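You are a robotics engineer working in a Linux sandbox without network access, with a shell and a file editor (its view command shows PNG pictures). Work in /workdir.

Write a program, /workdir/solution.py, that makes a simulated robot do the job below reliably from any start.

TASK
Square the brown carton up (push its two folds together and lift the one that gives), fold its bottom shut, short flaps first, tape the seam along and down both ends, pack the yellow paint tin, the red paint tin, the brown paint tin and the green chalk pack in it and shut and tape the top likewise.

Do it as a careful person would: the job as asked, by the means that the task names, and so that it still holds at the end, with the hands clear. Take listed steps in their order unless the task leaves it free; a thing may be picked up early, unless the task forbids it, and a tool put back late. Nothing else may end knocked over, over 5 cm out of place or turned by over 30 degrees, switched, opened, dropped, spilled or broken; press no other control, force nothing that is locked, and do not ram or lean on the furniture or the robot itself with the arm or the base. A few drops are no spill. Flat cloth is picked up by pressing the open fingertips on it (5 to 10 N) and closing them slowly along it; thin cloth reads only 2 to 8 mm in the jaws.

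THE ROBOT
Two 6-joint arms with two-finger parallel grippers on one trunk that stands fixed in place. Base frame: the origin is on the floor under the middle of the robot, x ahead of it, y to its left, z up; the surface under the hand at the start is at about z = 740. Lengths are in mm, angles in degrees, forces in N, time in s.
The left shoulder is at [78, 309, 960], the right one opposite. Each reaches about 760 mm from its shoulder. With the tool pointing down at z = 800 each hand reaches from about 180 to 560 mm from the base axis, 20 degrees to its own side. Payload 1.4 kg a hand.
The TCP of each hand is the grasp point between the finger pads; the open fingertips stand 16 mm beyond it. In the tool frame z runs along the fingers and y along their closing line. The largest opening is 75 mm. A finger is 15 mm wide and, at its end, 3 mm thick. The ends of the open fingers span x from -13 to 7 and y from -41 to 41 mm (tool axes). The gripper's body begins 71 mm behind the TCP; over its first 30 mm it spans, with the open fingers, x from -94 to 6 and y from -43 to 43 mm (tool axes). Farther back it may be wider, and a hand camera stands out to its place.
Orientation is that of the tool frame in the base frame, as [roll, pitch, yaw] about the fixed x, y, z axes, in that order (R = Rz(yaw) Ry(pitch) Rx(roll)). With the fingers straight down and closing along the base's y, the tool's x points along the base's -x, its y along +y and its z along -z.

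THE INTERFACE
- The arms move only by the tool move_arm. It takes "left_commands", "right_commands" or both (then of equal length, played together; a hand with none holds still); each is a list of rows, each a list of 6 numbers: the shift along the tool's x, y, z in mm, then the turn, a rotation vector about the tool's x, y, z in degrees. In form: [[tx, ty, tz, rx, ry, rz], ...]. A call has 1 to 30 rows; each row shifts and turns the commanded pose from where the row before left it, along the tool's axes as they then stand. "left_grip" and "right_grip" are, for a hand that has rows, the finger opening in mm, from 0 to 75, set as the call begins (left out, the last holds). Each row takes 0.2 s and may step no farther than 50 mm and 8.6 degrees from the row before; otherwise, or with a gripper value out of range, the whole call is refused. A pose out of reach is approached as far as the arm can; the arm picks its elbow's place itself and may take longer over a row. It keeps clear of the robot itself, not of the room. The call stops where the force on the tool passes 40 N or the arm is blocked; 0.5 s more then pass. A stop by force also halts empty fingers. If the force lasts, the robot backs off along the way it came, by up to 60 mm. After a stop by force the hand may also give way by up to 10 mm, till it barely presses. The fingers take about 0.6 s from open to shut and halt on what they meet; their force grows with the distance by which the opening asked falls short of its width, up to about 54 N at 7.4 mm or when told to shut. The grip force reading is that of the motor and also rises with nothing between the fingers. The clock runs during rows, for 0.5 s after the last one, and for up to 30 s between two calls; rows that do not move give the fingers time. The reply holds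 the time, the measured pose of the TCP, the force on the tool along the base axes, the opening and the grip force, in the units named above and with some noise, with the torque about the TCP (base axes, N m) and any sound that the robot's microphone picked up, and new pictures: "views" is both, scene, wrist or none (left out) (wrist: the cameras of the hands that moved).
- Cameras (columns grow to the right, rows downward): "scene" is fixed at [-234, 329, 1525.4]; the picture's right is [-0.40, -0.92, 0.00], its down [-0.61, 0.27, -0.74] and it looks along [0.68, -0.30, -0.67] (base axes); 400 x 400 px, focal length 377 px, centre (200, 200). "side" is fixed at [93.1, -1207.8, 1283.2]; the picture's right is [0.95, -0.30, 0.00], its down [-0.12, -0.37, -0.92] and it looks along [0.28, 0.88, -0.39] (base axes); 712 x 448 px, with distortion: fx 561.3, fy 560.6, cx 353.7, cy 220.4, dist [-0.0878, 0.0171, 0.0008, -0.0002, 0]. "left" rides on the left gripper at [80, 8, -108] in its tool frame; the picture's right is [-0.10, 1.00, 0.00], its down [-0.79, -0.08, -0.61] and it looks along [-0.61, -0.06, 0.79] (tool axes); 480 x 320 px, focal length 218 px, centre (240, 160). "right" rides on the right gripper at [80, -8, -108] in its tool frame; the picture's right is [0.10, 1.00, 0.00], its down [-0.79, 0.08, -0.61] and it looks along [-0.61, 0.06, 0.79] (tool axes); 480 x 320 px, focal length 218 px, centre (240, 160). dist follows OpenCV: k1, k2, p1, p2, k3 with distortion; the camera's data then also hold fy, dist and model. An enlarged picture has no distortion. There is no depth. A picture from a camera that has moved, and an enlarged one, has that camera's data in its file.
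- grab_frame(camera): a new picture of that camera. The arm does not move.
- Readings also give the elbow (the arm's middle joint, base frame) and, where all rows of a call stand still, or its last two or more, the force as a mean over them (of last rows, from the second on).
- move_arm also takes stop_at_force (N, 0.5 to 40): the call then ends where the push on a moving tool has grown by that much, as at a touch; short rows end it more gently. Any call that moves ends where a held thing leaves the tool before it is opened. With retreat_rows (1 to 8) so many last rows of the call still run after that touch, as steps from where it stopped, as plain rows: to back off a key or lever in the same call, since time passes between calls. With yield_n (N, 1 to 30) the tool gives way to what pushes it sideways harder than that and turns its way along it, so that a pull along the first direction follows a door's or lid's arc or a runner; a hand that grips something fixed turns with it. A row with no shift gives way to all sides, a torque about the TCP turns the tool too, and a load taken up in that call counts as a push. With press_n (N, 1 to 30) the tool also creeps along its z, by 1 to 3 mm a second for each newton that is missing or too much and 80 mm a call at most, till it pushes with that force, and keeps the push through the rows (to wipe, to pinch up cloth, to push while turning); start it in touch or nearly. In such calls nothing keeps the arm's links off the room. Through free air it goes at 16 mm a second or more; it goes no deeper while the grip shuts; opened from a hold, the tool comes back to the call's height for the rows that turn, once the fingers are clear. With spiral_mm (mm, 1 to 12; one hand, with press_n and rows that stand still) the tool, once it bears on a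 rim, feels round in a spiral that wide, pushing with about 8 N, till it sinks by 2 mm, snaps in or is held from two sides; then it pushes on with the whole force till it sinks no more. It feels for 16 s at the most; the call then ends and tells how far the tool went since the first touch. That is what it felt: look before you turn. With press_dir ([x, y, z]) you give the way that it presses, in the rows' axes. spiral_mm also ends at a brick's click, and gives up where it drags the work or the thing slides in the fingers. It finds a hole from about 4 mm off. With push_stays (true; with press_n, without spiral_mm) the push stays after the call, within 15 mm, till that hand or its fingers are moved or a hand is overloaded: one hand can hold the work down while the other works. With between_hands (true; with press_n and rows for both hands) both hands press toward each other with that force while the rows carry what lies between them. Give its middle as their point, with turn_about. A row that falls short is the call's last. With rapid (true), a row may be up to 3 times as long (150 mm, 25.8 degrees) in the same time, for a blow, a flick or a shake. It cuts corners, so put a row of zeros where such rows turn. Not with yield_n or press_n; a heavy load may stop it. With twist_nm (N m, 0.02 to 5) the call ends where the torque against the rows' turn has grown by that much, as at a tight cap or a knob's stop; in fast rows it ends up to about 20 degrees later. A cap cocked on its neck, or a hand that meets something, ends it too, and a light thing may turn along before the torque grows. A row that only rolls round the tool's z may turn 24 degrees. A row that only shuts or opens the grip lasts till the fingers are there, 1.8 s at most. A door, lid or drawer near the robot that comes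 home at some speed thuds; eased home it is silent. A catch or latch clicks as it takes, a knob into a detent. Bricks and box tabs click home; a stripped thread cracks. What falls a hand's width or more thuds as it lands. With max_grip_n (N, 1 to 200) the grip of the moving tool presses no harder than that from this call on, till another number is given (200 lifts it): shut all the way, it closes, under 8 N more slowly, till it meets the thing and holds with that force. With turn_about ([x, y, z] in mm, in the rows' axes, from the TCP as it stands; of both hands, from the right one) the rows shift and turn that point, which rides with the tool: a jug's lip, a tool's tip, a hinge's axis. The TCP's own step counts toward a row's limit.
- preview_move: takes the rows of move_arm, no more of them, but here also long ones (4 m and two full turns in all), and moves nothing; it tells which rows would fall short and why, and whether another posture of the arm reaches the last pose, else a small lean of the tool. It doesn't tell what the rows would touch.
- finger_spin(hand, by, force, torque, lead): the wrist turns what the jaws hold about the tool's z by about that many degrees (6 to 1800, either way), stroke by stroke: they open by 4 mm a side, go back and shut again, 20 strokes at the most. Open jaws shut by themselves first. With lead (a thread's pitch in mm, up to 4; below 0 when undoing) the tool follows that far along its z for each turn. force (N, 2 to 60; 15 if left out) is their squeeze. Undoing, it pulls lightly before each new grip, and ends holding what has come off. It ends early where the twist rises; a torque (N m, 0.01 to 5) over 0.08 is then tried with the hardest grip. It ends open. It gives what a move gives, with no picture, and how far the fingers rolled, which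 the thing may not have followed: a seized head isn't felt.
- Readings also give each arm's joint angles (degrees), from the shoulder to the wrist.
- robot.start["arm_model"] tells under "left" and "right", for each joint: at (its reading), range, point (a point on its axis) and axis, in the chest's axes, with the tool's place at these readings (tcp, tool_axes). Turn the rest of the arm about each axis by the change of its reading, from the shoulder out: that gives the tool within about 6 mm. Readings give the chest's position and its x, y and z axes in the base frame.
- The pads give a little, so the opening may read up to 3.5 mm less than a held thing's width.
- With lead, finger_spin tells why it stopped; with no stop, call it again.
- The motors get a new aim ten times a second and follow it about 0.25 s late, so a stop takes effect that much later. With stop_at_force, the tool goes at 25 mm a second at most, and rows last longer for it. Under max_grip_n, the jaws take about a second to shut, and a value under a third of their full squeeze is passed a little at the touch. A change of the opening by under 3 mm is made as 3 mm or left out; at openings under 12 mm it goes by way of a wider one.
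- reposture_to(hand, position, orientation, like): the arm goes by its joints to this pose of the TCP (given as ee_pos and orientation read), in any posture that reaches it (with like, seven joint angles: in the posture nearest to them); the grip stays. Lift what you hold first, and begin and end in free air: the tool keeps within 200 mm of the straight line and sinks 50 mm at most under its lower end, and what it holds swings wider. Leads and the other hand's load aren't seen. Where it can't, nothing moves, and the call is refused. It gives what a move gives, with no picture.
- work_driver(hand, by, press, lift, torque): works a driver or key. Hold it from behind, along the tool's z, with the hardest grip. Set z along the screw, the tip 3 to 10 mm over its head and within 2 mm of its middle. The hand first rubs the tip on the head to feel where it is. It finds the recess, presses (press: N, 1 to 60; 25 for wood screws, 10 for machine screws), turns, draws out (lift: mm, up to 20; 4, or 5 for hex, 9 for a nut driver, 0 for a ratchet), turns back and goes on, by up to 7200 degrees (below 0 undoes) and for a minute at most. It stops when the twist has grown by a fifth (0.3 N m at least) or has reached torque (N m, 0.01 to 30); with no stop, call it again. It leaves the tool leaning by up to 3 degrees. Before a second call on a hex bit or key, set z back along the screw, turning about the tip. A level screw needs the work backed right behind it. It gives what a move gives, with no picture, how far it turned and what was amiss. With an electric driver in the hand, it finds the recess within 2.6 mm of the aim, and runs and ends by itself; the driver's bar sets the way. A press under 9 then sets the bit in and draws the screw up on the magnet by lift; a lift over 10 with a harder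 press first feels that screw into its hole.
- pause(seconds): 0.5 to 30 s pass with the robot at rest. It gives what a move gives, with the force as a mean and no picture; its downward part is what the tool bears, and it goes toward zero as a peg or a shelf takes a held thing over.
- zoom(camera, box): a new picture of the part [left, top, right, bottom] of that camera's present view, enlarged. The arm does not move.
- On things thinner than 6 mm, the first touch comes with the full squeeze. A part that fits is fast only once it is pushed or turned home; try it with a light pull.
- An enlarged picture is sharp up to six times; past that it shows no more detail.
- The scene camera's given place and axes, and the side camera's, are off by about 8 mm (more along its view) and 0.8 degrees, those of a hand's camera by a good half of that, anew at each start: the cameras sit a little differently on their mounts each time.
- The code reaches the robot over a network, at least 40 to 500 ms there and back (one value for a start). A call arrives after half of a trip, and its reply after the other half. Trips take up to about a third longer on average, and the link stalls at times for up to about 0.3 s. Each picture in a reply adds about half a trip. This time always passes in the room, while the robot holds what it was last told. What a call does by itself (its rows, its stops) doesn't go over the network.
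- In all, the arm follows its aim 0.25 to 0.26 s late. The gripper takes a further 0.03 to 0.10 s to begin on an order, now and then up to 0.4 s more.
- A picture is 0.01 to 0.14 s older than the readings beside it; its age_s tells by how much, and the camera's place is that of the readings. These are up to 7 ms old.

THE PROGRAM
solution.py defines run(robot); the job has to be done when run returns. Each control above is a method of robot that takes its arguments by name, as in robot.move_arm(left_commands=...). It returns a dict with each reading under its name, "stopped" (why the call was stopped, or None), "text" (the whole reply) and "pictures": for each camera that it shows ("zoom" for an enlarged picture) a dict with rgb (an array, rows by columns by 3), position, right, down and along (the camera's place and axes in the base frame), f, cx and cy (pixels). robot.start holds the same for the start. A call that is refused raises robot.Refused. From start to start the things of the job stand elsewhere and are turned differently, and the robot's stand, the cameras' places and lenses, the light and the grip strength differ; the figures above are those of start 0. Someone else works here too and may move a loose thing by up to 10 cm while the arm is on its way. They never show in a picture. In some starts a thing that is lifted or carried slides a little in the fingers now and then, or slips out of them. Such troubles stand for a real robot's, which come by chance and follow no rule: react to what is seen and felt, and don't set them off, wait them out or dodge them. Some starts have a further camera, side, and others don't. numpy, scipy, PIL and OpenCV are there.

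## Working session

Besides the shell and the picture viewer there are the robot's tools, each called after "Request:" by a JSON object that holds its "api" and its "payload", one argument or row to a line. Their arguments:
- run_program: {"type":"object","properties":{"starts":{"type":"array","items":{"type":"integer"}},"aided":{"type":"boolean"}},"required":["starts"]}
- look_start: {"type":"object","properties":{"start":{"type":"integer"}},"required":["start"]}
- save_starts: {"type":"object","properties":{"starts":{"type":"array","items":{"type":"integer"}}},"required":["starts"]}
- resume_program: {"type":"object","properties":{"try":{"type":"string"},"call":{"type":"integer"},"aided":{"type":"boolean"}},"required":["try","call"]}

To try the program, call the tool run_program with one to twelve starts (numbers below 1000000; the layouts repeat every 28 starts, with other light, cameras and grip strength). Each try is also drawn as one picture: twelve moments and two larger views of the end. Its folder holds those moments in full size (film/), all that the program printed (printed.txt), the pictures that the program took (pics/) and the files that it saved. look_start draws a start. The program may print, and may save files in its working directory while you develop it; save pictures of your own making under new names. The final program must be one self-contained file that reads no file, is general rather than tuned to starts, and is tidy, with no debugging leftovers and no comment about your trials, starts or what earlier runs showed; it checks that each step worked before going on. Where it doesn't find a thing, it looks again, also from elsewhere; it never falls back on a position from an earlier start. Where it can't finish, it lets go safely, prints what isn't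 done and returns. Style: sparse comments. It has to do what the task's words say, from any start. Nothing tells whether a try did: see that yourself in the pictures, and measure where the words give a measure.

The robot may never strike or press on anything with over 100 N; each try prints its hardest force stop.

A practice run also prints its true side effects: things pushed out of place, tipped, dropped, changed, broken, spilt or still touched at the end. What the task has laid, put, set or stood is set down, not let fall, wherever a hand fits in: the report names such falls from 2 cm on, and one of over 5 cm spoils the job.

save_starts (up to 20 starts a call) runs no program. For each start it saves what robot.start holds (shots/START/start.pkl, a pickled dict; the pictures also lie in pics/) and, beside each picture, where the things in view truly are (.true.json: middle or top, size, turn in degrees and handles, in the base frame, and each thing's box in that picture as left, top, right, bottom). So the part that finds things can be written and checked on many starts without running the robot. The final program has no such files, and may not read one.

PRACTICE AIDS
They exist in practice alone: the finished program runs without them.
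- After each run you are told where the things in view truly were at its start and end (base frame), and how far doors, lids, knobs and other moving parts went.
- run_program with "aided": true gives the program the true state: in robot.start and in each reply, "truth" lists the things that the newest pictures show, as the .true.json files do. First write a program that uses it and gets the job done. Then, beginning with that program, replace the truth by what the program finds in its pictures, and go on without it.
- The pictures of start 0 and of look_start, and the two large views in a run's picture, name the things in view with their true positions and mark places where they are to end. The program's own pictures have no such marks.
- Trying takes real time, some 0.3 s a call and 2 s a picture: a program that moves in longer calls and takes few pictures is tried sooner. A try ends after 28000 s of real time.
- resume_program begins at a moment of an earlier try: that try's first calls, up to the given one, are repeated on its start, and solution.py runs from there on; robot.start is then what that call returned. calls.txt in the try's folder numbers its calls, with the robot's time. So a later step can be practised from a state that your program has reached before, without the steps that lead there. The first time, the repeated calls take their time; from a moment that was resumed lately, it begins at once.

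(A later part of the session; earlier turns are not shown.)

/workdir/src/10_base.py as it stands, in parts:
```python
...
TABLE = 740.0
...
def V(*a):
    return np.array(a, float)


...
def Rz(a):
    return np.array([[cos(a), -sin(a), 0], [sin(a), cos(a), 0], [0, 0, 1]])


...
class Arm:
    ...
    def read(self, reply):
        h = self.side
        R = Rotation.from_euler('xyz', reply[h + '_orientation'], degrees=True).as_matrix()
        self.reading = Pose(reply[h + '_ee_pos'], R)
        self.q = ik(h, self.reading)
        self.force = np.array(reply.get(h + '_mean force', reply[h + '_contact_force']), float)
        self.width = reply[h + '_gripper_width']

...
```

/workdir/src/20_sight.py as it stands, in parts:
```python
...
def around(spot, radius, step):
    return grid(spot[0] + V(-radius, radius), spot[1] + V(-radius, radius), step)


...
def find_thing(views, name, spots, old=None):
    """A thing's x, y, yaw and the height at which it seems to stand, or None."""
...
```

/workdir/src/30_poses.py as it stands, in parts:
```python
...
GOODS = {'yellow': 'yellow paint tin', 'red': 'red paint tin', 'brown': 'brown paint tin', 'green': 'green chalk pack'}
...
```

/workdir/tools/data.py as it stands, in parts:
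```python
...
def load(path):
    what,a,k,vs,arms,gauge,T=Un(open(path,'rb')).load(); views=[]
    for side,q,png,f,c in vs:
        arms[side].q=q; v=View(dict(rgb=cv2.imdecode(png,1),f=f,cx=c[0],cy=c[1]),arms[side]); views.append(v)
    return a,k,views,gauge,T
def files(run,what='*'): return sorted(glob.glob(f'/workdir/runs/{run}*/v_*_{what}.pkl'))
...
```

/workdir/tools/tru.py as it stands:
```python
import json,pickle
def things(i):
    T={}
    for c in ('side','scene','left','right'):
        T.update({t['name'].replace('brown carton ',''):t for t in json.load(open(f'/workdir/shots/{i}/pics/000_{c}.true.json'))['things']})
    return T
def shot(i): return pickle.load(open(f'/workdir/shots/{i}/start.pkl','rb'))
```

```bash
cd /workdir; head -260 src/40_job.py
```

```text
# ---------------------------------------------------------------- looking and moving things

def resting(side):
    return Pose((300, 400 * SIDE[side], 1040), hand(0, 10))


def between(a, b, count=None):
    count = count or int(np.linalg.norm((b.spot - a.spot) / (18, 18, 7))) + 3
    return [a.at(a.spot + k * (b.spot - a.spot), roll=a.roll + k * (b.roll - a.roll)) for k in np.linspace(0, 1, count)]


class Bench(Body):
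    def __init__(self, robot):
        super().__init__(robot)
        self.blocks = {'stand': Block(Pose((20, 0, 860)), 150, 420, 35), 'unseen': Block(level(500, 0), 400, 700, 70),
                       'leaflet': Block(level(586, 0, -90) @ SHEET @ Pose((0, 148, -60)), 700, 150, 62)}
        self.spots, self.grips, self.views, self.expected = {}, {}, [], []
        self.table = self.carton = self.gun_home = None
        self.rng = np.random.default_rng(1)

    def note(self, name, spot):
        self.spots[name], self.blocks[name] = V(*spot), block_of(name, spot)

    def note_carton(self, carton):
        self.carton, self.blocks['carton'], self.expected = carton, carton.block, []

    def rest(self, *sides):
        for side in sides or SIDE:
            arm = self.arms[side]
            if arm.width < 70 or np.abs(arm.joints(resting(side)) - arm.q).max() > 3:
                self.travel(side, resting(side), 75)

    def on_table(self, points):
        return np.array([cv2.pointPolygonTest(self.table, (float(p[0]), float(p[1])), True) for p in points])

    def clearance(self, block, *ignore):
        balls = block.balls
        return min(other.gap(balls) for name, other in self.blocks.items() if name not in ignore)

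    def footing(self, carton):
        corners = carton.frame(slab((-103.5, 103.5), (-73.5 * sin(carton.shear), 73.5 * sin(carton.shear)), (-50.5, 50.5)))
        return min(self.on_table(corners).min() / 2 + 4, self.clearance(carton.block, 'carton') / 2)

    def snap(self, side):
        return View(self.robot.grab_frame(camera=side)['pictures'][side], self.arms[side])

    def view(self, side, point, heading, distance=400, slant=40):
        """A picture of a point from about this direction."""
        arm, gap = self.arms[side], self.gap(side, 75)

        def pose(x):
            R = hand(x[0], x[1]) @ Rz(x[2])
            return place(point - x[3] * R[:, 2], R @ Ry(21), arm.mount.p)

        def margins(x):
            q = arm.joints(pose(x))
            yield slack(q)
            yield gap(q) / 3

        x, margin = nearest(margins, (heading, slant, 0, distance), (10, 7, 35, 35), (4, 3, 3, 3))
        if margin < 2:
            return []
        self.travel(side, pose(x), 75, rest=2)
        return [self.snap(side)]

    def study(self, side, point, count):
        """Pictures of a point from postures that differ as widely as they can."""
        arm, gap, rng, found = self.arms[side], self.gap(side, 75), self.rng, []
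        for _ in range(2500):
            R = hand(rng.uniform(-100, 100), rng.uniform(-20, 60)) @ Rz(rng.uniform(-110, 110))
            sight = R @ V(-sin(25), 0, cos(25))
            if sight[2] < -0.55:
                q = arm.joints(place(point - sight * rng.uniform(240, 430), R, arm.mount.p))
                found += [q] * bool(slack(q) > 8 and gap(q) > 30)
        chosen, views = [arm.q], []
        for _ in range(min(count, len(found))):
            chosen.append(found[np.linalg.norm(V(*found)[:, None] - V(*chosen), axis=2).min(1).argmax()])
        del chosen[0]
        while chosen:
            self.travel(side, arm.true(chosen.pop(np.abs(V(*chosen) - arm.q).max(1).argmin())), 75, rest=2)
            views.append(self.snap(side))
        self.rest(side)
        return views

    def glances(self):
        """Pictures of the whole table from high above it."""
        views = []
        for side, s in SIDE.items():
            for pose in (resting(side), Pose((400, 280 * s, 1120), hand(0, 28)),
                         Pose((350, 240 * s, 1080), hand(-10 * s, 18) @ Rz(80 * s))):
                self.travel(side, pose, 75, rest=2)
                views.append(self.snap(side))
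            self.rest(side)
        return views

    def calibrate(self, views, flat, count):
        """Calibrates the arms on the flat carton, by these pictures and so many more from each hand."""
        for side in SIDE:
            views += self.study(side, V(*flat[:2], TABLE), count)
        flat, seen = fit_arms(views, flat)
        self.report('calibrate', flat, seen, views=views)  #DEV
        for arm in self.arms.values():
            arm.aim = arm.true(arm.q_aim)
        if seen < 0.6:
            raise Trouble('the flat carton does not look as it should')
        self.note_carton(Carton(*flat[:2], wrap(flat[2] + 180 * turned_round(views, flat) + 90) - 90))

    def survey(self):
        """Finds the table and all that stands on it."""
        views = self.glances()
        flat = find_flat(views)
        if flat is None:
            for side, s in SIDE.items():
                views += self.study(side, V(450, 150 * s, TABLE), 3)
            flat = find_flat(views)
        if flat is None:
            raise Trouble('the flat carton is not to be seen')
        self.calibrate(views, flat, 5)
        self.table = find_table(views, V(*flat[:2], TABLE))
        leaflet = find_leaflet(views)
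        if leaflet is not None:
            self.note('leaflet', leaflet)
        for name in ('gun', *GOODS):
            self.locate(name, views)
        del self.blocks['unseen']
        self.report('survey', self.spots)  #DEV

    def search(self, name, views):
        spots = grid((200, 820), (-750, 550), 10)
        spots = spots[self.on_table(spots) > 0]
        for other in {'gun', 'leaflet', 'carton'} & set(self.blocks) - {name}:
            block = self.blocks[other]
            spots = spots[(np.abs(block.pose.inverse()(spots + 30 * UP)) > block.half + 5).any(1)]
        if name == 'gun':
            spots = around(hunt(views, 'red', drum(25, [55], 60), drum(58, [55], 45), spots)[1], 10, 10)
        return find_thing(views, name, spots)

    def locate(self, name, views=()):
        """Finds a thing in these pictures, or else in new ones from ever more places."""
        side = 'right' if name == 'gun' else 'left'
        views, s = list(views), SIDE[side]
        places = [(side, 450, 350 * s), (side, 600, 120 * s), (side, 330, 100 * s), (side, 550, 550 * s),
                  (OTHER[side], 450, -200 * s)]
        if name in self.spots:
            places.insert(0, (side, *self.spots[name][:2]))
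        while True:
            spot = self.search(name, views) if views else None
            if spot is not None:
                return self.note(name, spot)
            if not places:
                raise Trouble(f'the {GOODS.get(name, "tape gun")} is not to be seen')
            eye, x, y = places.pop(0)
            views += self.view(eye, V(x, y, TABLE), atan(y - 300 * SIDE[eye], x - 60), 350, 20)
            if eye != side:
                self.rest(eye)

    def look(self):
        """Finds the carton, in the state that the last move was to bring about or in the one before."""
        guesses, self.views = self.expected + [self.carton], []
        self.blocks['carton'] = guesses[0].block
        self.rest()
        for swing in (45, 10):
            for side, s in SIDE.items():
                self.views += self.view(side, guesses[0].block.pose.p, -swing * s)
                self.rest(side)
            carton, seen = max((find_carton(self.views, guess) for guess in guesses), key=lambda found: found[1])
            self.report('look', carton, seen, views=self.views, guesses=guesses)  #DEV
            if seen > 0.75:
                break
        if seen < 0.5:
            raise Trouble('the carton is not to be made out')
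        self.note_carton(carton)
        return carton

    def reach(self, side, name, spot, grip):
        """The margins of a grip on a thing at this spot."""
        pose = level(*spot) @ grip
        for pose in (pose, pose @ Pose((0, 0, -65)), pose.moved(0, 0, 50)):
            yield self.room(name, **{side: (pose, OPEN)})
        balls = self.arms[side].balls(self.arms[side].joints(level(*spot) @ grip), OPEN[-len(PALM):])
        yield height(balls) / 2
        yield self.blocks['carton'].gap(balls) / 2

    def pick(self, side, name, choose):
        """Lifts a thing by the grip that choose gives, if it gives one. It is looked at again from close by."""
        for _ in range(6):
            grip = choose()
            if grip is None:
                return False
            above = level(*self.spots[name]) @ grip @ Pose((0, 0, -65))
            self.travel(side, above, 75, ignore=[name], rest=2)
            if self.still_there(side, name):
                self.move(**{side: level(*self.spots[name]) @ grip @ Pose((0, 0, -30))}, step=15, rest=2)
                if self.still_there(side, name) and self.lift(side, name, grip):
                    return True
            self.move(**{side: above, side + '_grip': 75})
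            self.locate(name)
        raise Trouble(f'the {GOODS.get(name, "tape gun")} can not be picked up')

    def still_there(self, side, name):
        old, view = self.spots[name], self.snap(side)
        spot = find_thing([view], name, around(old, 20, 5), old)
        self.report('close', name, old, spot, views=[view])  #DEV
        if spot is None or np.hypot(*spot[:2] - old[:2]) > 20:
            return False
        self.note(name, spot)
        return True

    def lift(self, side, name, grip):
        arm, pose = self.arms[side], level(*self.spots[name]) @ grip
        self.move(**{side: pose @ Pose((0, 0, -14))}, step=10)
        self.settle(side, within=1)
        self.move(**{side: pose}, step=7)
        self.grip(side, 0)
        if self.holds(side, name):
            if name == 'gun': self.report('inhand', grip.R[0, 0], views=[self.snap(side)])  #DEV
            arm.held, self.grips[side] = balls_of(name, grip), (name, grip)
            arm.load = (GUN_WEIGHT, grip.inverse()(GUN_MIDDLE)) if name == 'gun' else None
            try:
                self.move(**{side: [pose.moved(0, 0, 15), pose.moved(0, 0, 48)]}, step=12, rest=3)
            except Trouble:
                pass
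            if self.holds(side, name):
                del self.blocks[name]
                return True
        self.report('missed', name, arm.width)  #DEV
        self.empty(side)
        self.grip(side, 75)
        return False

    def holds(self, side, name):
        return abs(self.arms[side].width - SIZES[name][1]) < 7

    def empty(self, side):
        self.arms[side].load, self.arms[side].held = None, NOTHING
        self.grips.pop(side, None)

    def put(self, side, spot):
        name, grip = self.grips[side]
        pose = level(*spot) @ grip
        self.travel(side, pose.moved(0, 0, 48))
        self.move(**{side: pose.moved(0, 0, 10)}, step=15)
        self.settle(side, within=1)
        self.move(**{side: pose}, step=4)
        self.empty(side)
        self.note(name, spot)
        self.move(**{side: pose})
        self.grip(side, 75)
        self.move(**{side: [pose @ Pose((0, 0, -30)), pose.moved(0, 0, 30) @ Pose((0, 0, -50))]}, rest=2)
        if not self.still_there(side, name):
            self.locate(name)

    def let_go(self):
        """Puts back what the hands hold, frees them and takes them out of the way."""
        for side, arm in self.arms.items():
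            name = self.grips.get(side, [None])[0]
            if name is None or not self.holds(side, name):
                self.empty(side)
```

```bash
cd /workdir; tail -n +261 src/40_job.py
```

```text
                with suppress(Trouble):
                    self.move(**{side: arm.pose})
                    self.grip(side, min(arm.width + 12, 75))
                    if self.gap(side)(arm.q) < 25:
                        self.move(**{side: (arm.aim @ Pose((0, 0, -40))).moved(0, 0, 30)}, step=12)
                    self.rest(side)
        for side, (name, _) in list(self.grips.items()):
            self.put(side, self.spots[name])
        self.rest()

    def best_grip(self, name):
        """The left hand's most comfortable grip on one of the goods, and its margin."""
        spot = self.spots[name]
        bearing = atan(spot[1] - 300, spot[0] - 60) - spot[2]
        centre, steps, counts = (bearing, 20), (15, 5), (4, 7)
        if name == 'green':
            centre, steps, counts = (bearing - wrap(bearing, 180), 20), (10, 5), (1, 7)
        x, margin = nearest(lambda x: self.reach('left', name, spot, carrying(name, *x)), centre, steps, counts)
        return carrying(name, *x), margin

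    def packing_grip(self, name, spot):
        headings = (0, 180) if name == 'green' else V(0, -20, 20, -40, 40) - spot[2]
        return best_of((packing(name, heading) for heading in headings),
                       lambda grip: [10, *self.reach('left', name, spot, grip)])

    def parking(self, name, spot):
        """The margins of a spot at which one of the goods can wait."""
        yield (self.on_table([spot])[0] - 25) / 3
        yield (self.clearance(block_of(name, spot), name) - 15) / 2
        yield self.packing_grip(name, spot)[1]

    def rake(self, name):
        """Draws a thing nearer that lies too far for a grip, with the fingers behind it."""
        x, y = self.spots[name][:2]
        frame = level(x, y, atan(y - 300, x - 60))
        way = [frame @ place(V(r, 0, z), hand(0, 49)) for r, z in ((0, 75), (48, 50), (52, 18), (-90, 18), (-80, 70))]
        self.travel('left', way[0], 40, ignore=[name])
        self.move(left=way[1:], step=12)
        self.note(name, (*frame(-130, 0, 0)[:2], self.spots[name][2]))
        self.locate(name)

    def park(self, name):
        """Sets one of the goods down on the left, out of the way and in easy reach."""
        def choose():
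            grip, margin = self.best_grip(name)
            return grip if margin > 0 or name != 'green' else None

        for _ in range(3):
            if self.pick('left', name, choose):
                break
            self.rake(name)
        else:
            raise Trouble(f'the {GOODS[name]} is out of reach')
        grip = self.grips['left'][1]
        heading = atan(grip.R[1, 1], grip.R[0, 1]) - 90

        def margins(spot):
            yield 8 + spot[1] / 300
            yield from self.parking(name, spot)
            yield from self.reach('left', name, spot, grip)

        spots = product(range(440, 279, -20), range(500, 259, -20), (0, -30, 30))
        self.put('left', best_of((V(x, y, wrap(yaw - heading)) for y, x, yaw in spots), margins)[0])

    def clear_table(self):
        while True:
            waiting = [name for name in GOODS if self.spots[name][1] < 265]
            if not waiting:
                return self.rest('left')
            self.park(max(waiting, key=lambda name: self.best_grip(name)[1] - self.spots[name][0] / 200))

    def shift_gun(self, spot):
        """Lays the tape gun down at another spot. Its first place is kept as the arm's posture, which no calibration alters."""
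        def margins(x):
            for end in (self.spots['gun'], spot):
                yield from self.reach('right', 'gun', end, carrying('gun', 0, x[0]))

        self.pick('right', 'gun', lambda: carrying('gun', 0, nearest(margins, [25], [5], [4])[0][0]))
        grip = self.grips['right'][1]
        self.gun_home = self.gun_home or (self.right.joints(level(*self.spots['gun']) @ grip), grip)
        self.put('right', spot)
        self.rest('right')

    def station(self, margins, nominal, enough=5, **state):
        """The spot near the nominal one with the most room for a step, and whether the carton is as well off where it is."""
        def all_margins(spot):
            carton = self.carton.at(spot, **state)
            yield self.footing(carton)
            yield from margins(carton)

        steps = (15, 30, 6)
        spot, margin = nearest(all_margins, nominal, steps, (7, 7, 4))
        off = np.linalg.norm((self.carton.spot - spot) / steps)
        here = min(10, *all_margins(self.carton.spot))
        self.report('station', margins.__name__, spot, margin, here)  #DEV
        return spot, off < 0.3 or off < 2.5 and here > min(margin - 2.5, enough)

    def bring(self, margins, nominal):
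        """Brings the carton to where a step has room."""
        for enough in (5, 5, 3, 2, 1, 0):
            spot, fine = self.station(margins, nominal, enough)
            if fine:
                return self.carton
            limp = max(self.carton.upper + self.carton.lower) < 50
            self.expected = [self.carton.at(spot)]
            (self.slide if self.carton.roll == -90 else self.tow if limp else self.drag)(self.carton.at(spot))
            self.look()
        raise Trouble('the carton does not get to where there is room')

    def sweep(self, a, b):
        return min(self.footing(carton) for carton in between(a, b, 7)[1:])

    def slide(self, goal):
        """Slides the flat carton under the fingertips of both hands, by a detour if it needs one."""
        start = self.carton
        way = between(start, goal)
        if self.sweep(start, goal) < min(4, self.footing(start), self.footing(goal)) - 1:
            spot, _ = nearest(lambda x: (self.sweep(start, start.at(x)), self.sweep(start.at(x), goal)),
                              (start.spot + goal.spot) / 2, (30, 40, (goal.yaw - start.yaw) / 2), (3, 2, 1))
            way = between(start, start.at(spot)) + between(start.at(spot), goal)[1:]
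        moments = (start, 7), (goal, 7), (way[len(way) // 2], 7), (start, 50), (goal, 50)

        def room(**holds):
            return (self.room(**{h: (pressing(carton, h, *holds[h], z), SHUT) for h in holds}) for carton, z in moments)

        @lru_cache(None)
        def best_hold(side, point):
            return best_of([(*point, tilt) for tilt in (10, 0, 20, 30, 38, 45)], lambda hold: [12, *room(**{side: hold})])

        def margins(points):
            yield np.hypot(*np.subtract(*points)) / 10 - 12
            yield from (best_hold(h, point)[1] for h, point in zip(SIDE, points))
            yield from room(**{h: best_hold(h, point)[0] for h, point in zip(SIDE, points)})

        points, margin = best_of(product(product((-110, 110, -55, 55, -145, 145), (0, -45, 45, -90, 90)), repeat=2), margins)
        holds = {h: best_hold(h, point)[0] for h, point in zip(SIDE, points)}
        self.report('slide', [c.spot for c in (start, way[len(way) // 2], goal)], holds, margin)  #DEV

        def both(carton, z, force=0):
            return {h: pressing(carton, h, *holds[h], z, force) for h in SIDE}

        for side, pose in both(start, 50).items():
            self.travel(side, pose, 0)
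        self.move(**both(start, 20), step=15)
        self.move(**both(start, 7, 6), step=6)
        pulls = dict.fromkeys(SIDE, np.zeros(3))
        for carton in way[1:] + [goal] * 2:
            self.move(**{h: aim.pushing(pulls[h]) for h, aim in both(carton, 7, 6).items()}, step=12, swing=4)
            for h, arm in self.arms.items():
                pulls[h] = np.clip(pulls[h] + (0.15, 0.15, 0) * (arm.aim(TIP) - arm.pose(TIP)), -5, 5)
        for z, force in ((7, 2), (50, 0)):
            self.move(**both(goal, z, force), step=12)

    def pinch_flap(self, side, pose, approach, opening):
        self.travel(side, pose @ Pose((0, 0, -approach)), opening)
        self.move(**{side: pose}, step=15)
        self.grip(side, 0)
        self.check_pinch(side)

    def check_pinch(self, side):
        self.report('pinch', side, self.arms[side].width)  #DEV
        if not 1 < self.arms[side].width < 9:
            raise Trouble('the flap is not between the fingers')

    def let_flap_go(self, side, opening, retreat):
        self.grip(side, opening)
        self.move(**{side: self.arms[side].aim @ Pose((0, 0, -retreat))})

    def tow(self, goal):
        """Takes the standing carton along by a long flap, as a squeeze would flatten it while its flaps are straight."""
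        way = between(self.carton, goal)
        side, _ = best_of(SIDE, lambda h: (self.room(**{h: (steadying(c, h), SHUT)}) for c in way))
        self.pinch_flap(side, steadying(self.carton, side), 65, 60)
        self.move(**{side: [steadying(c, side).moved(0, 0, 6) for c in way] + [steadying(goal, side)]}, step=15, swing=4)
        self.let_flap_go(side, 40, 70)

    def carry(self, frames, holds, half, force):
        """Takes the carton through these frames between the two hands."""
        def both(frames, out=0, force=0):
            return {h: [astride(frame, h, *holds[h], half, out, force) for frame in frames] for h in SIDE}

        for side, (pose,) in both(frames[:1], 25).items():
            self.travel(side, pose, 0)
        self.settle(*SIDE, within=3)
        self.move(**both(frames[:1], 4), step=8)
        self.move(**both(frames[:1], 0, force))
        self.move(**both(frames[1:], 0, force), step=12, swing=4)
        self.move(**both(frames[-1:], 3))
        self.move(**both(frames[-1:], 25), step=8)

    def astride_room(self, carton, side, pose):
        arm = self.arms[side]
        q = arm.joints(pose)
        if slack(q) < 0:
            return slack(q)
        balls = arm.balls(q, SHUT)
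        return min(self.room(**{side: (pose, SHUT)}), height(balls) / 1.5, 1.5 * carton.block.gap(balls[balls[:, 3] > 10]))

    def drag(self, goal):
        """Drags the carton between both hands toward the goal, halfway if one hold can't do it all."""
        start = self.carton
        walls = ((0, 103.5), (-90, 73.5))[:1 if start.roll else 2]
        at = (0, 78 if start.roll or start.lower == CLOSED else 106)
        holds = list(product((35, 45, 55), range(120, 241, 15)))

        @lru_cache(None)
        def rooms(carton):
            return np.array([[[min(self.astride_room(carton, side, astride(level(*carton.spot + (0, 0, yaw)), side, *hold, at, half, out))
                                   for out in (0, 25)) for hold in holds] for side in SIDE] for yaw, half in walls])

        def leg(a, b):
            return min(np.minimum(rooms(a), rooms(b)).max(2).min(1).max(), self.sweep(a, b) + 4)

        def legs(spot):
            yield self.footing(start.at(spot))
            yield leg(start, start.at(spot))
            yield leg(start.at(spot), goal)

        if leg(start, goal) < 5:
            spot, margin = nearest(legs, (max(start.x, goal.x) - 40, -30, -48), (25, 50, 8), (2, 2, 1), 8)
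            if margin > leg(start, goal) + 2:
                goal = start.at(spot)
                self.expected = [goal]
        way = between(start, goal, 5)
        table = np.min([rooms(carton) for carton in way[::2]], axis=0)
        k = table.max(2).min(1).argmax()
        self.report('drag', start.spot, goal.spot, walls[k], [holds[row.argmax()] for row in table[k]], table[k].max(1))  #DEV
        self.carry([level(*carton.spot + (0, 0, walls[k][0])) for carton in way],
                   {side: (*holds[row.argmax()], at) for side, row in zip(SIDE, table[k])}, walls[k][1], 8)
```

```bash
cd /workdir; cat src/50_steps.py
```

```text
# ---------------------------------------------------------------- the job

# Where the carton best stands for each step (x, y, yaw), as far as the table and the things on it allow.
SQUARING_SPOT, SHORT_FLAPS_SPOT, LONG_FLAPS_SPOT = (440, -120, -90), (405, 0, -90), (480, -120, -85)
TAPING_SPOT, TURNING_SPOT, PACKING_SPOT = (460, -60, -28), (415, 0, -90), (400, 10, -42)


def sheared(lying, shear):
    """The lying carton opened to another angle over the wall that stays down."""
    return lying.at((*level(*lying.spot)(70 * (cos(shear) - cos(lying.shear)), 0, 0)[:2], lying.yaw), shear=shear)


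class Roller:
    """Leads the tape gun's roller along the carton, learning where the surface is from how the arm gives."""

    def __init__(self, bench, rim):
        self.bench, self.rim, self.shift, self.pull = bench, rim, np.zeros(3), 0.0

    def pose(self, distance, lean, force, out=0):
        point, normal, run = track(distance)
        pose = rolling(self.rim, point + self.shift + normal * (out - force), lean)
        return pose.pushing(self.rim.R @ (self.pull * run - force * normal), TAPING.inverse()(ROLLER))

    def roll(self, distance, force, lean=None, left=None):
        """Returns how far the roller stays behind."""
        lean = gun_lean(distance) if lean is None else lean
        self.bench.move(left, self.pose(distance, lean, force), step=6, swing=3)
        point = (self.rim.inverse() @ self.bench.right.pose @ TAPING.inverse())(ROLLER) - self.shift * (1, 0, 1)
        got = distance_on_track(point)
        on_track, normal, _ = track(got)
        above = (point - on_track) @ normal + force
        self.bench.report('roll', V(distance, lean, force), V(distance - got, above, point[1], self.pull), self.shift, self.bench.reply.get('heard', ''))  #DEV
        if abs(distance - got) > 35 or abs(above) > 25:
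            raise Trouble('the roller has left the carton')
        self.pull = np.clip(self.pull + 0.08 * (distance - got), -1, 4)
        self.shift = self.shift + normal * above * (force > 3) - V(0, 0.5 * point[1], 0)
        return distance - got

    def round_edge(self, *distances):
        for distance in distances:
            behind = self.roll(distance, 1.5)
        for _ in range(6):
            if behind < 3:
                return
            self.shift += min(behind / 4, 5) * track(distances[-1])[1]
            behind = self.roll(distances[-1], 1.5)
        raise Trouble('the roller does not get round the edge')


class Job(Bench):
    def make_room(self):
        if 'unseen' in self.blocks:
            self.rest()
            self.survey()
        self.park_gun()
        self.clear_table()
        self.bring(self.squaring_room, SQUARING_SPOT)
        self.calibrate(self.glances(), self.carton.spot, 9)

    def park_gun(self):
        """Has the tape gun lie out of the way, turned so that it can be taken for taping."""
        def spot(x):
            return V(*place(V(*x[:2], 0), Rz(x[2]), TAPING.p).p[:2], x[2])

        def margins(spot):
            yield (self.on_table([spot])[0] - 30) / 3
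            yield self.clearance(block_of('gun', spot), 'gun') / 2
            for grip in (TAPING, carrying('gun', 0, 25)):
                yield from self.reach('right', 'gun', spot, grip)

        x, margin = nearest(lambda x: margins(spot(x)), (340, -630, 50), (20, 30, 6), (7, 5, 3))
        here = self.spots['gun'][:3]
        if np.hypot(*(here - spot(x))[:2]) > 70 or min(margins(here)) < min(2, margin - 3):
            self.shift_gun(spot(x))

    def return_gun(self):
        if self.gun_home:
            posture, grip = self.gun_home
            home = self.right.true(posture) @ grip.inverse()
            spot = V(*home.p[:2], atan(home.R[1, 0], home.R[0, 0]))
            self.shift_gun(spot)
            if np.hypot(*self.spots['gun'][:2] - spot[:2]) > 20 or abs(wrap(self.spots['gun'][2] - spot[2])) > 12:
                raise Trouble('the tape gun is not at its place')

    def squaring_room(self, carton):
        flat = sheared(carton, FLAT)
        yield self.room(left=(backing(flat, 0), SHUT), right=(at_fold(flat, 'right', 255, 0), SHUT))
        yield self.room(left=(backing(flat, 100), SHUT), right=(raising(flat, (100, 6), 100), SHUT))
        yield self.room(left=(at_fold(flat, 'left', -114, 70), SHUT), right=(at_fold(flat, 'right', 255, 70), SHUT)) + 3
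        yield self.room(left=(at_fold(flat, 'left', -150, 50, lean=48), SHUT)) + 6
        yield self.room(right=(raising(flat, (100, 6), 157), SHUT))
        yield self.room(left=(standing_up(sheared(flat, 100), flat.spot, 0) @ Pose((0, 0, -55)), OPEN)) + 6

    def square(self):
        if self.carton.shear < 55:
            self.push_folds(self.bring(self.squaring_room, SQUARING_SPOT))
            if self.look().shear < 55:
                raise Trouble('the carton does not stay open')

    def push_folds(self, carton):
        flat, first = sheared(carton, FLAT), carton.shear
        hinge = self.feel_for_fold(flat, first)

        def push(angles, share=1):
            """Returns how much farther apart the fingertips are than the folds should be."""
            self.move([backing(flat, a, share) for a in angles], [raising(flat, hinge, a, share) for a in angles], step=12)
            span = np.linalg.norm(self.left.pose(TIP) - self.right.pose(EDGE))
            self.report('span', angles[-1], span - np.hypot(193 + 140 * cos(angles[-1]), 140 * sin(angles[-1])))  #DEV
            return span - np.hypot(193 + 140 * cos(angles[-1]), 140 * sin(angles[-1]))

        self.expected = [sheared(flat, shear) for shear in (85, 50, 25)]
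        if abs(push([first], 0.3)) > 16:
            raise Trouble('the fingers are not on the folds')
        way = np.linspace(first, first + 36, 10)
        if push(way) > 10:
            push(way[::-1])
            raise Trouble('the fold does not give')
        push(np.arange(way[-1] + 4, 106, 4))
        self.move([at_fold(flat, 'left', -130, 10, lean=50), at_fold(flat, 'left', -150, 50, lean=48)])
        self.rest('left')
        self.move(right=[raising(flat, hinge, a) for a in range(109, 158, 4)], step=12)
        self.move(right=[raising(flat, hinge, a, max(0, (a - 100) / 57), max(0, 100 - a)) for a in range(150, 74, -5)])
        self.move(right=raising(flat, hinge, 75, 0, 65).moved(0, 0, 20))

    def feel_for_fold(self, flat, angle):
        """Sets the fingertips on the folds, the right one level with the crease: pushed above or below it, nothing gives."""
        def swung(z, by):
            return self.right.true(self.right.joints(at_fold(flat, 'right', 82 + 140 * cos(angle), z)) - (by, 0, 0, 0, 0, 0))

        self.travel('left', at_fold(flat, 'left', -114, 70), 0)
        self.travel('right', at_fold(flat, 'right', 255, 70), 0)
        self.move(at_fold(flat, 'left', -113, 12), at_fold(flat, 'right', 254, 12), step=15)
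        self.settle(*SIDE, within=2)
        self.move(at_fold(flat, 'left', -108, 2, 0, 8), at_fold(flat, 'right', 254, 0, 0, 4), step=5)
        z = crease = self.right.pose(EDGE)[2] - TABLE + 3 + 140 * sin(angle)
        for _ in range(8):
            self.move(right=[swung(z - 5, 5)] + [swung(z, by) for by in range(5, -1, -1)], step=7)
            miss = self.right.pose(EDGE)[2] - TABLE - crease
            self.report('fold', z, miss)  #DEV
            if abs(miss) < 1.4:
                return 82, z - 140 * sin(angle)
            self.move(right=swung(z, 5), step=10)
            z -= 0.6 * miss
        raise Trouble('the fingertip does not meet the crease')

    def short_flaps_room(self, carton):
        for side in SIDE:
            for angle, out in ((0, 55), (90, 0), (130, 0), (165, 0)):
                yield self.room(**{side: (on_short_flap(carton.rim, side, angle, out), SHUT),
                                   OTHER[side]: (steadying(carton, OTHER[side]), SHUT)})
            yield self.room(**{side: (steadying(carton, side) @ Pose((0, 0, -65)), OPEN)})

    def standing_room(self, carton):
        for share in (1, 0.7):
            yield self.room(left=(standing_up(self.carton, carton.spot, share), SHUT))
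        yield from self.short_flaps_room(carton)

    def stand_up(self):
        if self.carton.roll == 0:
            return
        lying = replace(self.carton, upper=STRAIGHT, lower=STRAIGHT)
        spot, _ = self.station(self.standing_room, SHORT_FLAPS_SPOT, roll=0)
        grip = pinch(lying, 1, -50, -45, -28)
        self.travel('left', grip.moved(0, 0, -22) @ Pose((0, 0, -55)), 70)
        self.move(left=grip.moved(0, 0, -22), step=12)
        self.move(left=[grip.moved(0, 0, -12)] * 4, left_grip=0)
        self.check_pinch('left')
        standing = lying.at(spot, roll=0)
        self.expected = [standing]
        self.move(left=[standing_up(lying, spot, share) for share in np.linspace(0, 1, 19)[1:]])
        self.move(left=[pinch(standing, 1, -50, -45, bend) for bend in (-7, 0)], step=8, swing=3)
        self.let_flap_go('left', 40, 60)
        if self.look().roll != 0:
            raise Trouble('the carton does not stand up')

    def fold(self, flap, angle, crease, room, spot):
        """Creases a flap so that it stays at about this angle."""
        if self.carton.upper[flap] < angle / 2:
            carton = self.bring(room, spot)
            self.expected = [replace(carton, upper=carton.upper[:flap] + (angle,) + carton.upper[flap + 1:])]
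            crease(carton)
            if self.look().upper[flap] < angle / 2:
                raise Trouble('the flap does not stay folded')

    def fold_short_flaps(self):
        for side in ('right', 'left'):
            self.fold(2 + SIDE[side], 74, partial(self.crease_short_flap, side), self.short_flaps_room, SHORT_FLAPS_SPOT)

    def crease_short_flap(self, side, carton):
        """Bends a short flap deep into the carton, so that it stays about level, while the other hand holds on."""
        s, arm, holder = -SIDE[side], self.arms[side], self.arms[OTHER[side]]
        self.pinch_flap(holder.side, steadying(carton, holder.side), 65, 60)
        held, first = holder.aim, holder.pose.p
        rim = square = carton.rim @ Pose(-s * V(70 * cos(carton.shear), 70 * sin(carton.shear) - 70, 0))
        self.travel(side, on_short_flap(rim, side, 0, 30 + max(0, 82 * cos(carton.shear))), 60)
        self.settle(side)
        angles, force = [-14, -14, -14], 2
        for _ in range(20):
            aim = min(angles[-1] + (14 if angles[-1] < 40 else 20), 168)
            normal = rim.R @ V(s * cos(aim), 0, sin(aim))
            self.move(**{side: on_short_flap(rim, side, aim, 0, force), side + '_grip': 60 * (max(angles) < 45),
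                         holder.side: held.pushing(force * normal * (1, 1, 0), np.zeros(3))}, step=12)
            rim = square.moved((holder.pose.p - first) * (1, 1, 0))
            lag = arm.pose(PAD) - arm.aim(PAD)
            point = rim.inverse()(arm.pose(PAD) - normal * (3.5 + 10 * abs(normal @ arm.aim.R[:, 0])))
            angles.append(wrap(atan(100 - s * point[0], point[2] + 3.5) - 90) + 90)
            force = np.clip(force + 0.2 * lag @ normal, 0, 12)
            self.probe(aim, angles[-1], force)  #DEV
            if angles[-1] > 152 or force > 11 and angles[-1] - angles[-3] < 3:
                break
        self.report('short', side, V(*angles[3:]), force)  #DEV
        way = [on_short_flap(rim, side, a) for a in (150, 135, 120, 100, 85) if a < angles[-1] or a == 85]
        self.move(**{side: way + [way[-1].moved(0, 0, 90)], holder.side: held}, step=15)
        self.let_flap_go(holder.side, 40, 70)
        if angles[-1] > 60:
            self.expected = [replace(self.expected[0], x=rim.p[0], y=rim.p[1], shear=np.clip(carton.shear, 87, 93))]

    def long_flaps_room(self, carton):
        for s in (1, -1):
            keeper = on_both_short_flaps(carton, s, -4), OPEN
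            yield self.room(left=(bending(carton, s, 0) @ Pose((0, 0, -50)), SHUT), right=(on_both_short_flaps(carton, s, 90), OPEN))
            yield self.room(left=(bending(carton, s, 40), SHUT), right=keeper)
            yield self.room(left=(bending(carton, s, 82), SHUT))

    def fold_long_flaps(self):
        for s in (1, -1):
            self.fold(1 + s, 40, partial(self.crease_long_flap, s), self.long_flaps_room, LONG_FLAPS_SPOT)

    def crease_long_flap(self, s, carton):
        """Rolls a long flap down over the short ones, which the right hand keeps down till it covers them."""
        covered = 44 if s > 0 else 32
        self.travel('right', on_both_short_flaps(carton, s, 85), 75)
        self.move(right=on_both_short_flaps(carton, s, 60), step=15)
        self.settle('right')
        self.move(right=[on_both_short_flaps(carton, s, 20), on_both_short_flaps(carton, s, -4, 4)], step=6)
        self.pinch_flap('left', pinch(carton, s, -86, -83), 50, 45)
        self.move(left=[bending(carton, s, a) for a in np.linspace(0, covered, 7)[1:]], step=10, swing=4)
        self.move(right=[on_both_short_flaps(carton, s, z) for z in (20, 90)], step=15)
        self.move(left=[bending(carton, s, a) for a in np.linspace(covered, 82, 7)[1:]], step=10, swing=4)
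        self.check_pinch('left')
        self.note_carton(self.expected[0])
        self.move(left=[bending(carton, s, a) for a in (70, 60, 50)] + [pinch(carton, s, -86, -83, 42)], step=10, swing=4)
        self.let_flap_go('left', 20, 50)

    def taping_room(self, carton):
        gun = np.vstack([hand_balls(20), balls_of('gun', TAPING)])
        first, second = (on_both_long_flaps(carton, 3), hand_balls(45)), (beside_seam(carton, 4), SHUT)
        for distance, left in ((-TAPE_END, first), (-110, first), (-35, first), (82, second), (125, second), (TAPE_END, second)):
            point, normal, _ = track(distance)
            out = 25 * (abs(distance) == TAPE_END)
            yield self.room('gun', left=left, right=(rolling(carton.rim, point + out * normal, gun_lean(distance)), gun))
        yield self.room('gun', left=second, right=(rolling(carton.rim, point + out * normal, 28), gun))
        yield self.room(left=(on_both_long_flaps(carton, 80), OPEN))

    def tape(self):
        self.park_gun()
        carton = self.bring(self.taping_room, TAPING_SPOT)
        self.pick('right', 'gun', lambda: TAPING)
        self.run_tape(carton)
        self.rest('left')
        self.report('inhand', 'after', views=[self.snap('right')])  #DEV
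        self.put('right', self.spots['gun'])
        carton = self.look()
        views = self.views + self.view('right', carton.rim(103, 0, -25), carton.yaw + 135, 200, 45)
        self.rest()
        shown = list(tape_shown(views, carton.rim))
        self.report('tape', shown, carton, views=views)  #DEV
        if min(carton.upper) < 80 or any(share < 0.7 for share in shown if share is not None):
            raise Trouble('the tape does not lie along the seam and down both ends')

    def run_tape(self, carton):
        roller = Roller(self, carton.rim)
        self.travel('right', roller.pose(-TAPE_END, 0, 0, 29))
        self.settle('right')
        self.report('inhand', 'before', views=[self.snap('right')])  #DEV
        self.travel('left', on_both_long_flaps(carton, 80), 75)
        self.settle('left')
        for z, force, opening in ((42, 3, 75), (25, 9, 60), (12, 11, 45), (3, 12, 45)):
            self.move(left=on_both_long_flaps(carton, z, force), left_grip=opening, step=5)
        self.move(right=roller.pose(-TAPE_END, 0, 0, 4), step=5)
        self.settle('right')
        roller.roll(-TAPE_END, 7)
        roller.pull = 0.8
        for distance in (10, 20, 30, 38):
            roller.roll(distance - TAPE_END, 7)
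        roller.round_edge(-130, -120, -110, -100, -88)
        for distance in (-88, -76, -63, -50, -35):
            roller.roll(distance, 7)
        away = on_both_long_flaps(carton, 20)
        self.move(left=[on_both_long_flaps(carton, 4), away, away.moved(carton.rim.R @ V(-100, 60, 50))])
        self.expected = [replace(carton, upper=CLOSED)]
        self.blocks['carton'] = self.expected[0].block
        self.travel('left', Pose((330, 330, 1000), hand(-30, 30)), 0)
        for distance in (-20, -5, 10, 25, 40, 55, 70, 82):
            roller.roll(distance, 7)
        self.travel('left', beside_seam(carton, 35))
        self.settle('left')
        self.move(left=[beside_seam(carton, 8), beside_seam(carton, 4, 18)], step=8)
        roller.roll(90, 7)
        roller.round_edge(95, 105, 115, 125, 137)
        roller.shift[2] = 0
        for distance in (137, 146, 155, 164, TAPE_END):
            roller.roll(distance, 6, left=beside_seam(carton, 4, 18, 4))
        for lean in range(52, 27, -6):
            roller.roll(TAPE_END, 5, lean)
            if 'snap' in str(self.reply.get('heard')):
                break
        roller.pull = 0
        self.move(beside_seam(carton, 4, 18), roller.pose(TAPE_END, lean, 0, 20), step=5)
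        self.move([beside_seam(carton, 4), beside_seam(carton, 35)], roller.pose(TAPE_END, lean, 0, 25).moved(0, 0, 70), step=10)

    def tipping(self, carton, spot):
        """The hold and the frames that tip the carton away from the robot by a quarter turn."""
        way = between(carton, carton.at(spot, roll=carton.roll + 90), 7)
        hold = (54, 118, (-28, -12)) if carton.roll == 0 else (54, 30, (-22, -28))
        return hold, way, [carton.frame] + [c.frame.moved(0, 0, 15) for c in way] + [way[-1].frame]

    def turning_room(self, carton):
        for roll in range(int(carton.roll), 91, 90):
            hold, way, frames = self.tipping(replace(carton, roll=roll), carton.spot)
            for carton_, frame, out in zip(way[::3], frames[::4], (25, 0, 25)):
                yield self.footing(carton_) + 3
                for side in SIDE:
                    pose = astride(frame, side, *hold, out=out)
                    yield self.room(**{side: (pose, SHUT)})

    def turn_over(self):
        while self.carton.roll < 180:
            carton = self.bring(self.turning_room, TURNING_SPOT)
            hold, way, frames = self.tipping(carton, self.station(self.turning_room, TURNING_SPOT)[0])
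            self.expected = way[-1:]
            self.carry(frames, dict.fromkeys(SIDE, hold), 103.5, 10)
            if self.look().roll == carton.roll:
                raise Trouble('the carton does not turn over')
        self.note_carton(replace(self.carton, roll=0, upper=STRAIGHT, lower=CLOSED, shear=180 - self.carton.shear))

    def packing_room(self, carton):
        for name in GOODS:
            for inset, z in ((16, 225), (0, 150), (0, 35)):
                yield self.room(left=(in_slot(carton, name, inset, z), OPEN))

    def pack(self, name):
        def choose():
            grip, margin = self.packing_grip(name, self.spots[name])
            return grip if margin > 2 else None

        if name not in self.spots:
            return
        carton = self.bring(self.packing_room, PACKING_SPOT)
        if not self.pick('left', name, choose):
            self.park(name)
            self.pick('left', name, choose)
        floor = SIZES[name][2] + 5
        self.travel('left', in_slot(carton, name, 16, 225))
        self.move(left=[in_slot(carton, name, *at) for at in ((16, 185), (0, 150), (0, floor + 50))], step=15)
        self.settle('left')
        self.move(left=[in_slot(carton, name, 0, floor + z) for z in (16, 0)], step=6)
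        self.report('packed', name, self.left.pose.p - self.left.aim.p, self.left.width)  #DEV
        self.empty('left')
        self.grip('left', self.left.width + 10)
        self.move(left=[in_slot(carton, name, *at) for at in ((0, 140), (11, 205))], step=20, rest=2)
        self.report('inside', name, carton, views=[self.snap('left')])  #DEV
        del self.spots[name]
        self.look()

    def do(self, step):
        """Runs a step; after a mishap, lets go, looks and runs it again from where things stand."""
        for left in (3, 2, 1, 0):
            try:
                if left < 3 and self.carton:
                    self.look()
                return step()
            except (Trouble, self.robot.Refused) as trouble:
                self.report('TROUBLE', trouble)  #DEV
                with suppress(Trouble):
                    self.let_go()
                if not left:
                    raise

    def steps(self):
        return [('make room', self.make_room), ('square the carton up', self.square), ('stand it on its top', self.stand_up),
                ("fold the bottom's short flaps", self.fold_short_flaps), ("fold the bottom's long flaps", self.fold_long_flaps),
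                ('tape the bottom', self.tape), ('turn the carton over', self.turn_over),
                *[(f'pack the {GOODS[name]}', partial(self.pack, name)) for name in GOODS],
                ("fold the top's short flaps", self.fold_short_flaps), ("fold the top's long flaps", self.fold_long_flaps),
                ('tape the top', self.tape), ('put the tape gun back', self.return_gun)]
```

```bash
cd /workdir; cat tools/mock.py; cat tools/data.py; time python3 tools/mock.py low 15 0 2 2>&1 | tail -30
```

```text
import sys,pickle,time,traceback; sys.path.insert(0,'/workdir/tools')
from tru import shot
exec(compile(''.join(open(f'/workdir/src/{f}.py').read() for f in ('10_base','20_sight','30_poses','40_job','50_steps')),'all.py','exec'))
np.set_printoptions(precision=0,suppress=True,linewidth=200)
L=pickle.load(open('/workdir/scratch/layouts.pkl','rb'))
NEAR=[170,230,240,385,230,220,230,200,240,220,320,240,220,190,310,320,330,175,200,330,215,335,250,300,290,235,235,285]
SHOW=sys.argv[1].split(',')
class R:
    n=0; start=shot(0); Refused=KeyError
class M(Job):
    def report(s,w,*a,**k):
        if SHOW==['low'] and (w=='station' and a[2]<4 and a[3]>a[2]-2.5 or w=='drag' and a[-1].min()<3 or w=='slide' and a[-1]<4 or w=='rake'): print('  ',s.now,w,*[round(float(x),1) if isinstance(x,(float,np.floating)) else x for x in a])
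        if w in SHOW or SHOW==['all'] and w not in('roll','pinch','packed','short','hinge','inhand','inside'): print('  ',w,*[round(float(x),1) if isinstance(x,(float,np.floating)) else x for x in a])
    def send(s,commands,rest=0,**o):
        s.robot.n+=1
        for h in commands:
            a=s.arms[h]; a.q=a.q_aim; a.width=o.get(h+'_grip',a.width); w=a.__dict__.pop('worst',(99,))
            if w[0]<-0.5: print('   LIMIT',s.now,h,V(*w))
            if a.width==0 and s.want: a.width=s.want
            own=a.balls(a.q)
            for n,b in s.blocks.items():
                if n not in('carton',s.target) and b.gap(own)<0: print('   HIT',s.now,h,n,round(b.gap(own)))
        g=gap_between(*[a.balls(a.q) for a in s.arms.values()])
        if g<0: print('   NEAR',s.now,round(g))
    want=0; target=None
    def lift(s,side,name,grip):
        s.want=20 if name=='gun' else SIZES[name][1]; r=super().lift(side,name,grip); s.want=0; return r
    def pick(s,side,name,choose): s.target=name; return super().pick(side,name,choose)
    def put(s,side,spot): s.report('put',s.grips[side][0],spot); super().put(side,spot)
    def rake(s,name): s.report('rake',name); super().rake(name)
    def snap(s,side):
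        v=View.__new__(View); v.arm=s.arms[side]; v.q=v.arm.q; return v
    def check_pinch(s,side): pass
    def push_folds(s,flat): s.expected=[sheared(flat,85)]
    def glances(s): return []
    def calibrate(s,*a): pass
    def survey(s):
        l=s.l; s.blocks.pop('unseen'); s.note_carton(Carton(*l['flat'])); e=s.edge
        s.table=np.float32([[e,-800],[e,430],[e+700,430],[e+700,-800]])[:,None]
        for n in ('leaflet','gun',*GOODS): s.note(n,l[n])
    def locate(s,name,views=()): pass
    def still_there(s,side,name): return True
    def look(s):
        g=(s.expected+[s.carton])[0]; s.blocks['carton']=g.block; s.rest(); s.views=[]
        for side,k in SIDE.items():
            if not s.view(side,g.block.pose.p,-45*k): print('   NO VIEW',side,g)
            s.rest(side)
        s.note_carton(g); return g
    def crease_short_flap(s,*a): pass
def tape_shown(views,rim): return [1+(unit(rim.inverse()(v.camera().p)-V(103,0,-20))[0]) for v in views]
Roller.roll=lambda s,d,f,lean=None,left=None:(s.bench.move(left,s.pose(d,gun_lean(d) if lean is None else lean,f)),0)[1]
for i in map(int,sys.argv[3:]):
    j=M(R()); j.l=L[i]; j.edge=NEAR[i]; t=time.time(); print('start',i)
    for k,(name,step) in enumerate(j.steps()[:int(sys.argv[2])]):
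        j.now=k
        try: step()
        except Trouble as e: print('   TROUBLE',k,e); break
    print('  calls',j.robot.n,'cpu',round(time.time()-t))
import pickle,glob,sys,time
exec(compile(''.join(open(f'/workdir/src/{f}.py').read() for f in ('10_base','20_sight','30_poses','40_job','50_steps')),'all.py','exec'))
np.set_printoptions(precision=1,suppress=True,linewidth=200)
class Un(pickle.Unpickler):
    def find_class(s,mod,name): return globals()[name] if name in ('Pose','Block','Arm','Carton','View') else super().find_class(mod,name)
def load(path):
    what,a,k,vs,arms,gauge,T=Un(open(path,'rb')).load(); views=[]
    for side,q,png,f,c in vs:
        arms[side].q=q; v=View(dict(rgb=cv2.imdecode(png,1),f=f,cx=c[0],cy=c[1]),arms[side]); views.append(v)
    return a,k,views,gauge,T
def files(run,what='*'): return sorted(glob.glob(f'/workdir/runs/{run}*/v_*_{what}.pkl'))
def paint(v,parts,colour,reach=3,scale=1):
    im=cv2.resize(np.uint8(v.rgb*(0.6+0.4*v.shown[...,None])),None,fx=scale,fy=scale)
    if parts is not None:
        for p in v.outline(parts)[3]: cv2.circle(im,np.int32(p*scale).tolist(),1,(0,0,255),-1)
        for p in v.edges(parts,colour,reach)[3]: cv2.circle(im,np.int32(p*scale).tolist(),1,(255,0,255),-1)
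    return im
def mont(ims,cols=3,out='/workdir/scratch/a.png'):
    ims=list(ims); ims+=[ims[0]*0]*(-len(ims)%cols)
    cv2.imwrite(out,np.vstack([np.hstack(ims[i:i+cols]) for i in range(0,len(ims),cols)])[...,::-1])
start 0
   13 station taping_room [475 120 -22] 3.1 3.1
  calls 571 cpu 25
start 2
  calls 565 cpu 18
real	0m42.397s
user	0m42.531s
sys	0m0.040s
```

```bash
cd /workdir; cat > scratch/t3.py <<'EOF'
exec(open('/workdir/tools/data.py').read())
import collections
E=collections.defaultdict(list)
for f in files(sys.argv[1],'close'):
    a,k,views,gauge,T=load(f); name,old,spot=a
    t=T.get(GOODS.get(name,'red tape gun'))
    t0=time.time(); x=find_thing(views,name,around(old,20,5),old); dt=time.time()-t0
    if not t: continue
    tr=gauge(V(*t['centre'])+(name=='gun')*Rz(t['yaw'])@V(36,8.5,0))
    if x is None: print(f[14:],name,'NONE',old[:2]-tr[:2],find_thing.score,find_thing.seen); continue
    e=x[:2]-tr[:2]; E[name].append((np.hypot(*e),find_thing.seen,dt,x[3]-TABLE))
    if np.hypot(*e)>9 or find_thing.seen<0.5: print(f[14:],name,e,round(x[3]-TABLE,1),round(find_thing.score,2),round(find_thing.seen,2),'old',old[:2]-tr[:2])
for n,v in E.items(): print(n,len(v),np.median(v,0),np.max(v,0),np.min(v,0))
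EOF
time python3 scratch/t3.py 108
```

```text
108_start0/v_0154_close.pkl brown NONE [ 36.1 -70.5] 0.006035256 0
108_start0/v_0795_close.pkl red [-10.5  -0.4] 3.4 1.0 1.0 old [-9.3  4.5]
108_start0/v_0797_close.pkl red [-10.3  -0.3] 2.3 1.0 0.98 old [-10.5  -0.4]
108_start0/v_0826_close.pkl brown [-9.2 -0.3] 3.6 0.89 0.96 old [-8.1  2.6]
108_start1/v_0129_close.pkl brown NONE [-10.3  86.5] 0.007397875 0
108_start5/v_0113_close.pkl green [-13.2 -13. ] 0.1 0.83 0.44 old [-15.  -13.7]
108_start5/v_0126_close.pkl green [-13.2 -13.1] 0.1 0.84 0.42 old [-15.  -13.7]
108_start5/v_0139_close.pkl green [-12.7 -12.7] 0.2 0.85 0.44 old [-15.  -13.7]
108_start5/v_0152_close.pkl green [-12.9 -13.3] -0.1 0.86 0.48 old [-15.  -13.7]
108_start7/v_0097_close.pkl red NONE [-17.6  57.9] 0.2976184 0
108_start7/v_0177_close.pkl brown NONE [  -4.  -113.2] 0.024346357 0
108_start9/v_0277_close.pkl yellow [-15.7   7.9] -5.8 0.42 0.82 old [-15.9   3.8]
108_start9/v_0284_close.pkl yellow [-17.    4.9] -5.7 0.39 0.82 old [-18.5   1.4]
108_start9/v_0302_close.pkl yellow [-9.2 -0.3] -7.6 0.98 0.87 old [-13.8   0.7]
108_start9/v_0309_close.pkl yellow [-12.3   1. ] -7.3 0.42 0.87 old [-17.5   1.2]
108_start9/v_0321_close.pkl yellow [-9.2  0.8] -5.9 0.36 0.85 old [-2.3 -0.1]
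108_start9/v_0330_close.pkl yellow [-9.1 -0.6] -7.4 0.99 0.89 old [-13.1  -0.5]
108_start9/v_0337_close.pkl yellow [-16.5   5.1] -5.5 0.42 0.82 old [-18.5   1.7]
108_start9/v_0362_close.pkl yellow [-12.7   1.7] -7.1 0.49 0.87 old [-17.8   1.6]
108_start9/v_0369_close.pkl yellow [-9.  -0.9] -7.5 0.98 0.97 old [-13.1  -0.7]
108_start9/v_0376_close.pkl yellow [-9.1 -0.5] -7.6 0.99 0.89 old [-13.6  -0. ]
108_start9/v_0381_close.pkl yellow NONE [-2.4 -0.4] 0.31077048 0
108_start9/v_0383_close.pkl yellow [-18.2   6.2] -5.2 0.44 0.79 old [-19.4   2.1]
108_start9/v_0390_close.pkl yellow [-15.6   8.6] -5.8 0.42 0.82 old [-16.8   4.5]
gun 90 [2.6 0.9 0.  1.1] [7.5 1.  0.  4.6] [ 0.5  0.8  0.  -1.5]
green 39 [ 3.4  1.   0.  -2.6] [18.6  1.   0.   1.9] [ 0.2  0.4  0.  -4.2]
red 32 [2.8 0.9 0.  0.1] [10.5  1.   0.   3.5] [ 0.5  0.8  0.  -4.3]
yellow 77 [ 5.2  0.9  0.  -5.8] [19.2  1.   0.   2.9] [ 0.2  0.6  0.  -7.8]
brown 43 [3.2 0.9 0.  0.2] [9.2 1.  0.  3.8] [ 0.4  0.8  0.  -3.5]
real	0m13.049s
user	0m13.061s
sys	0m0.143s
```

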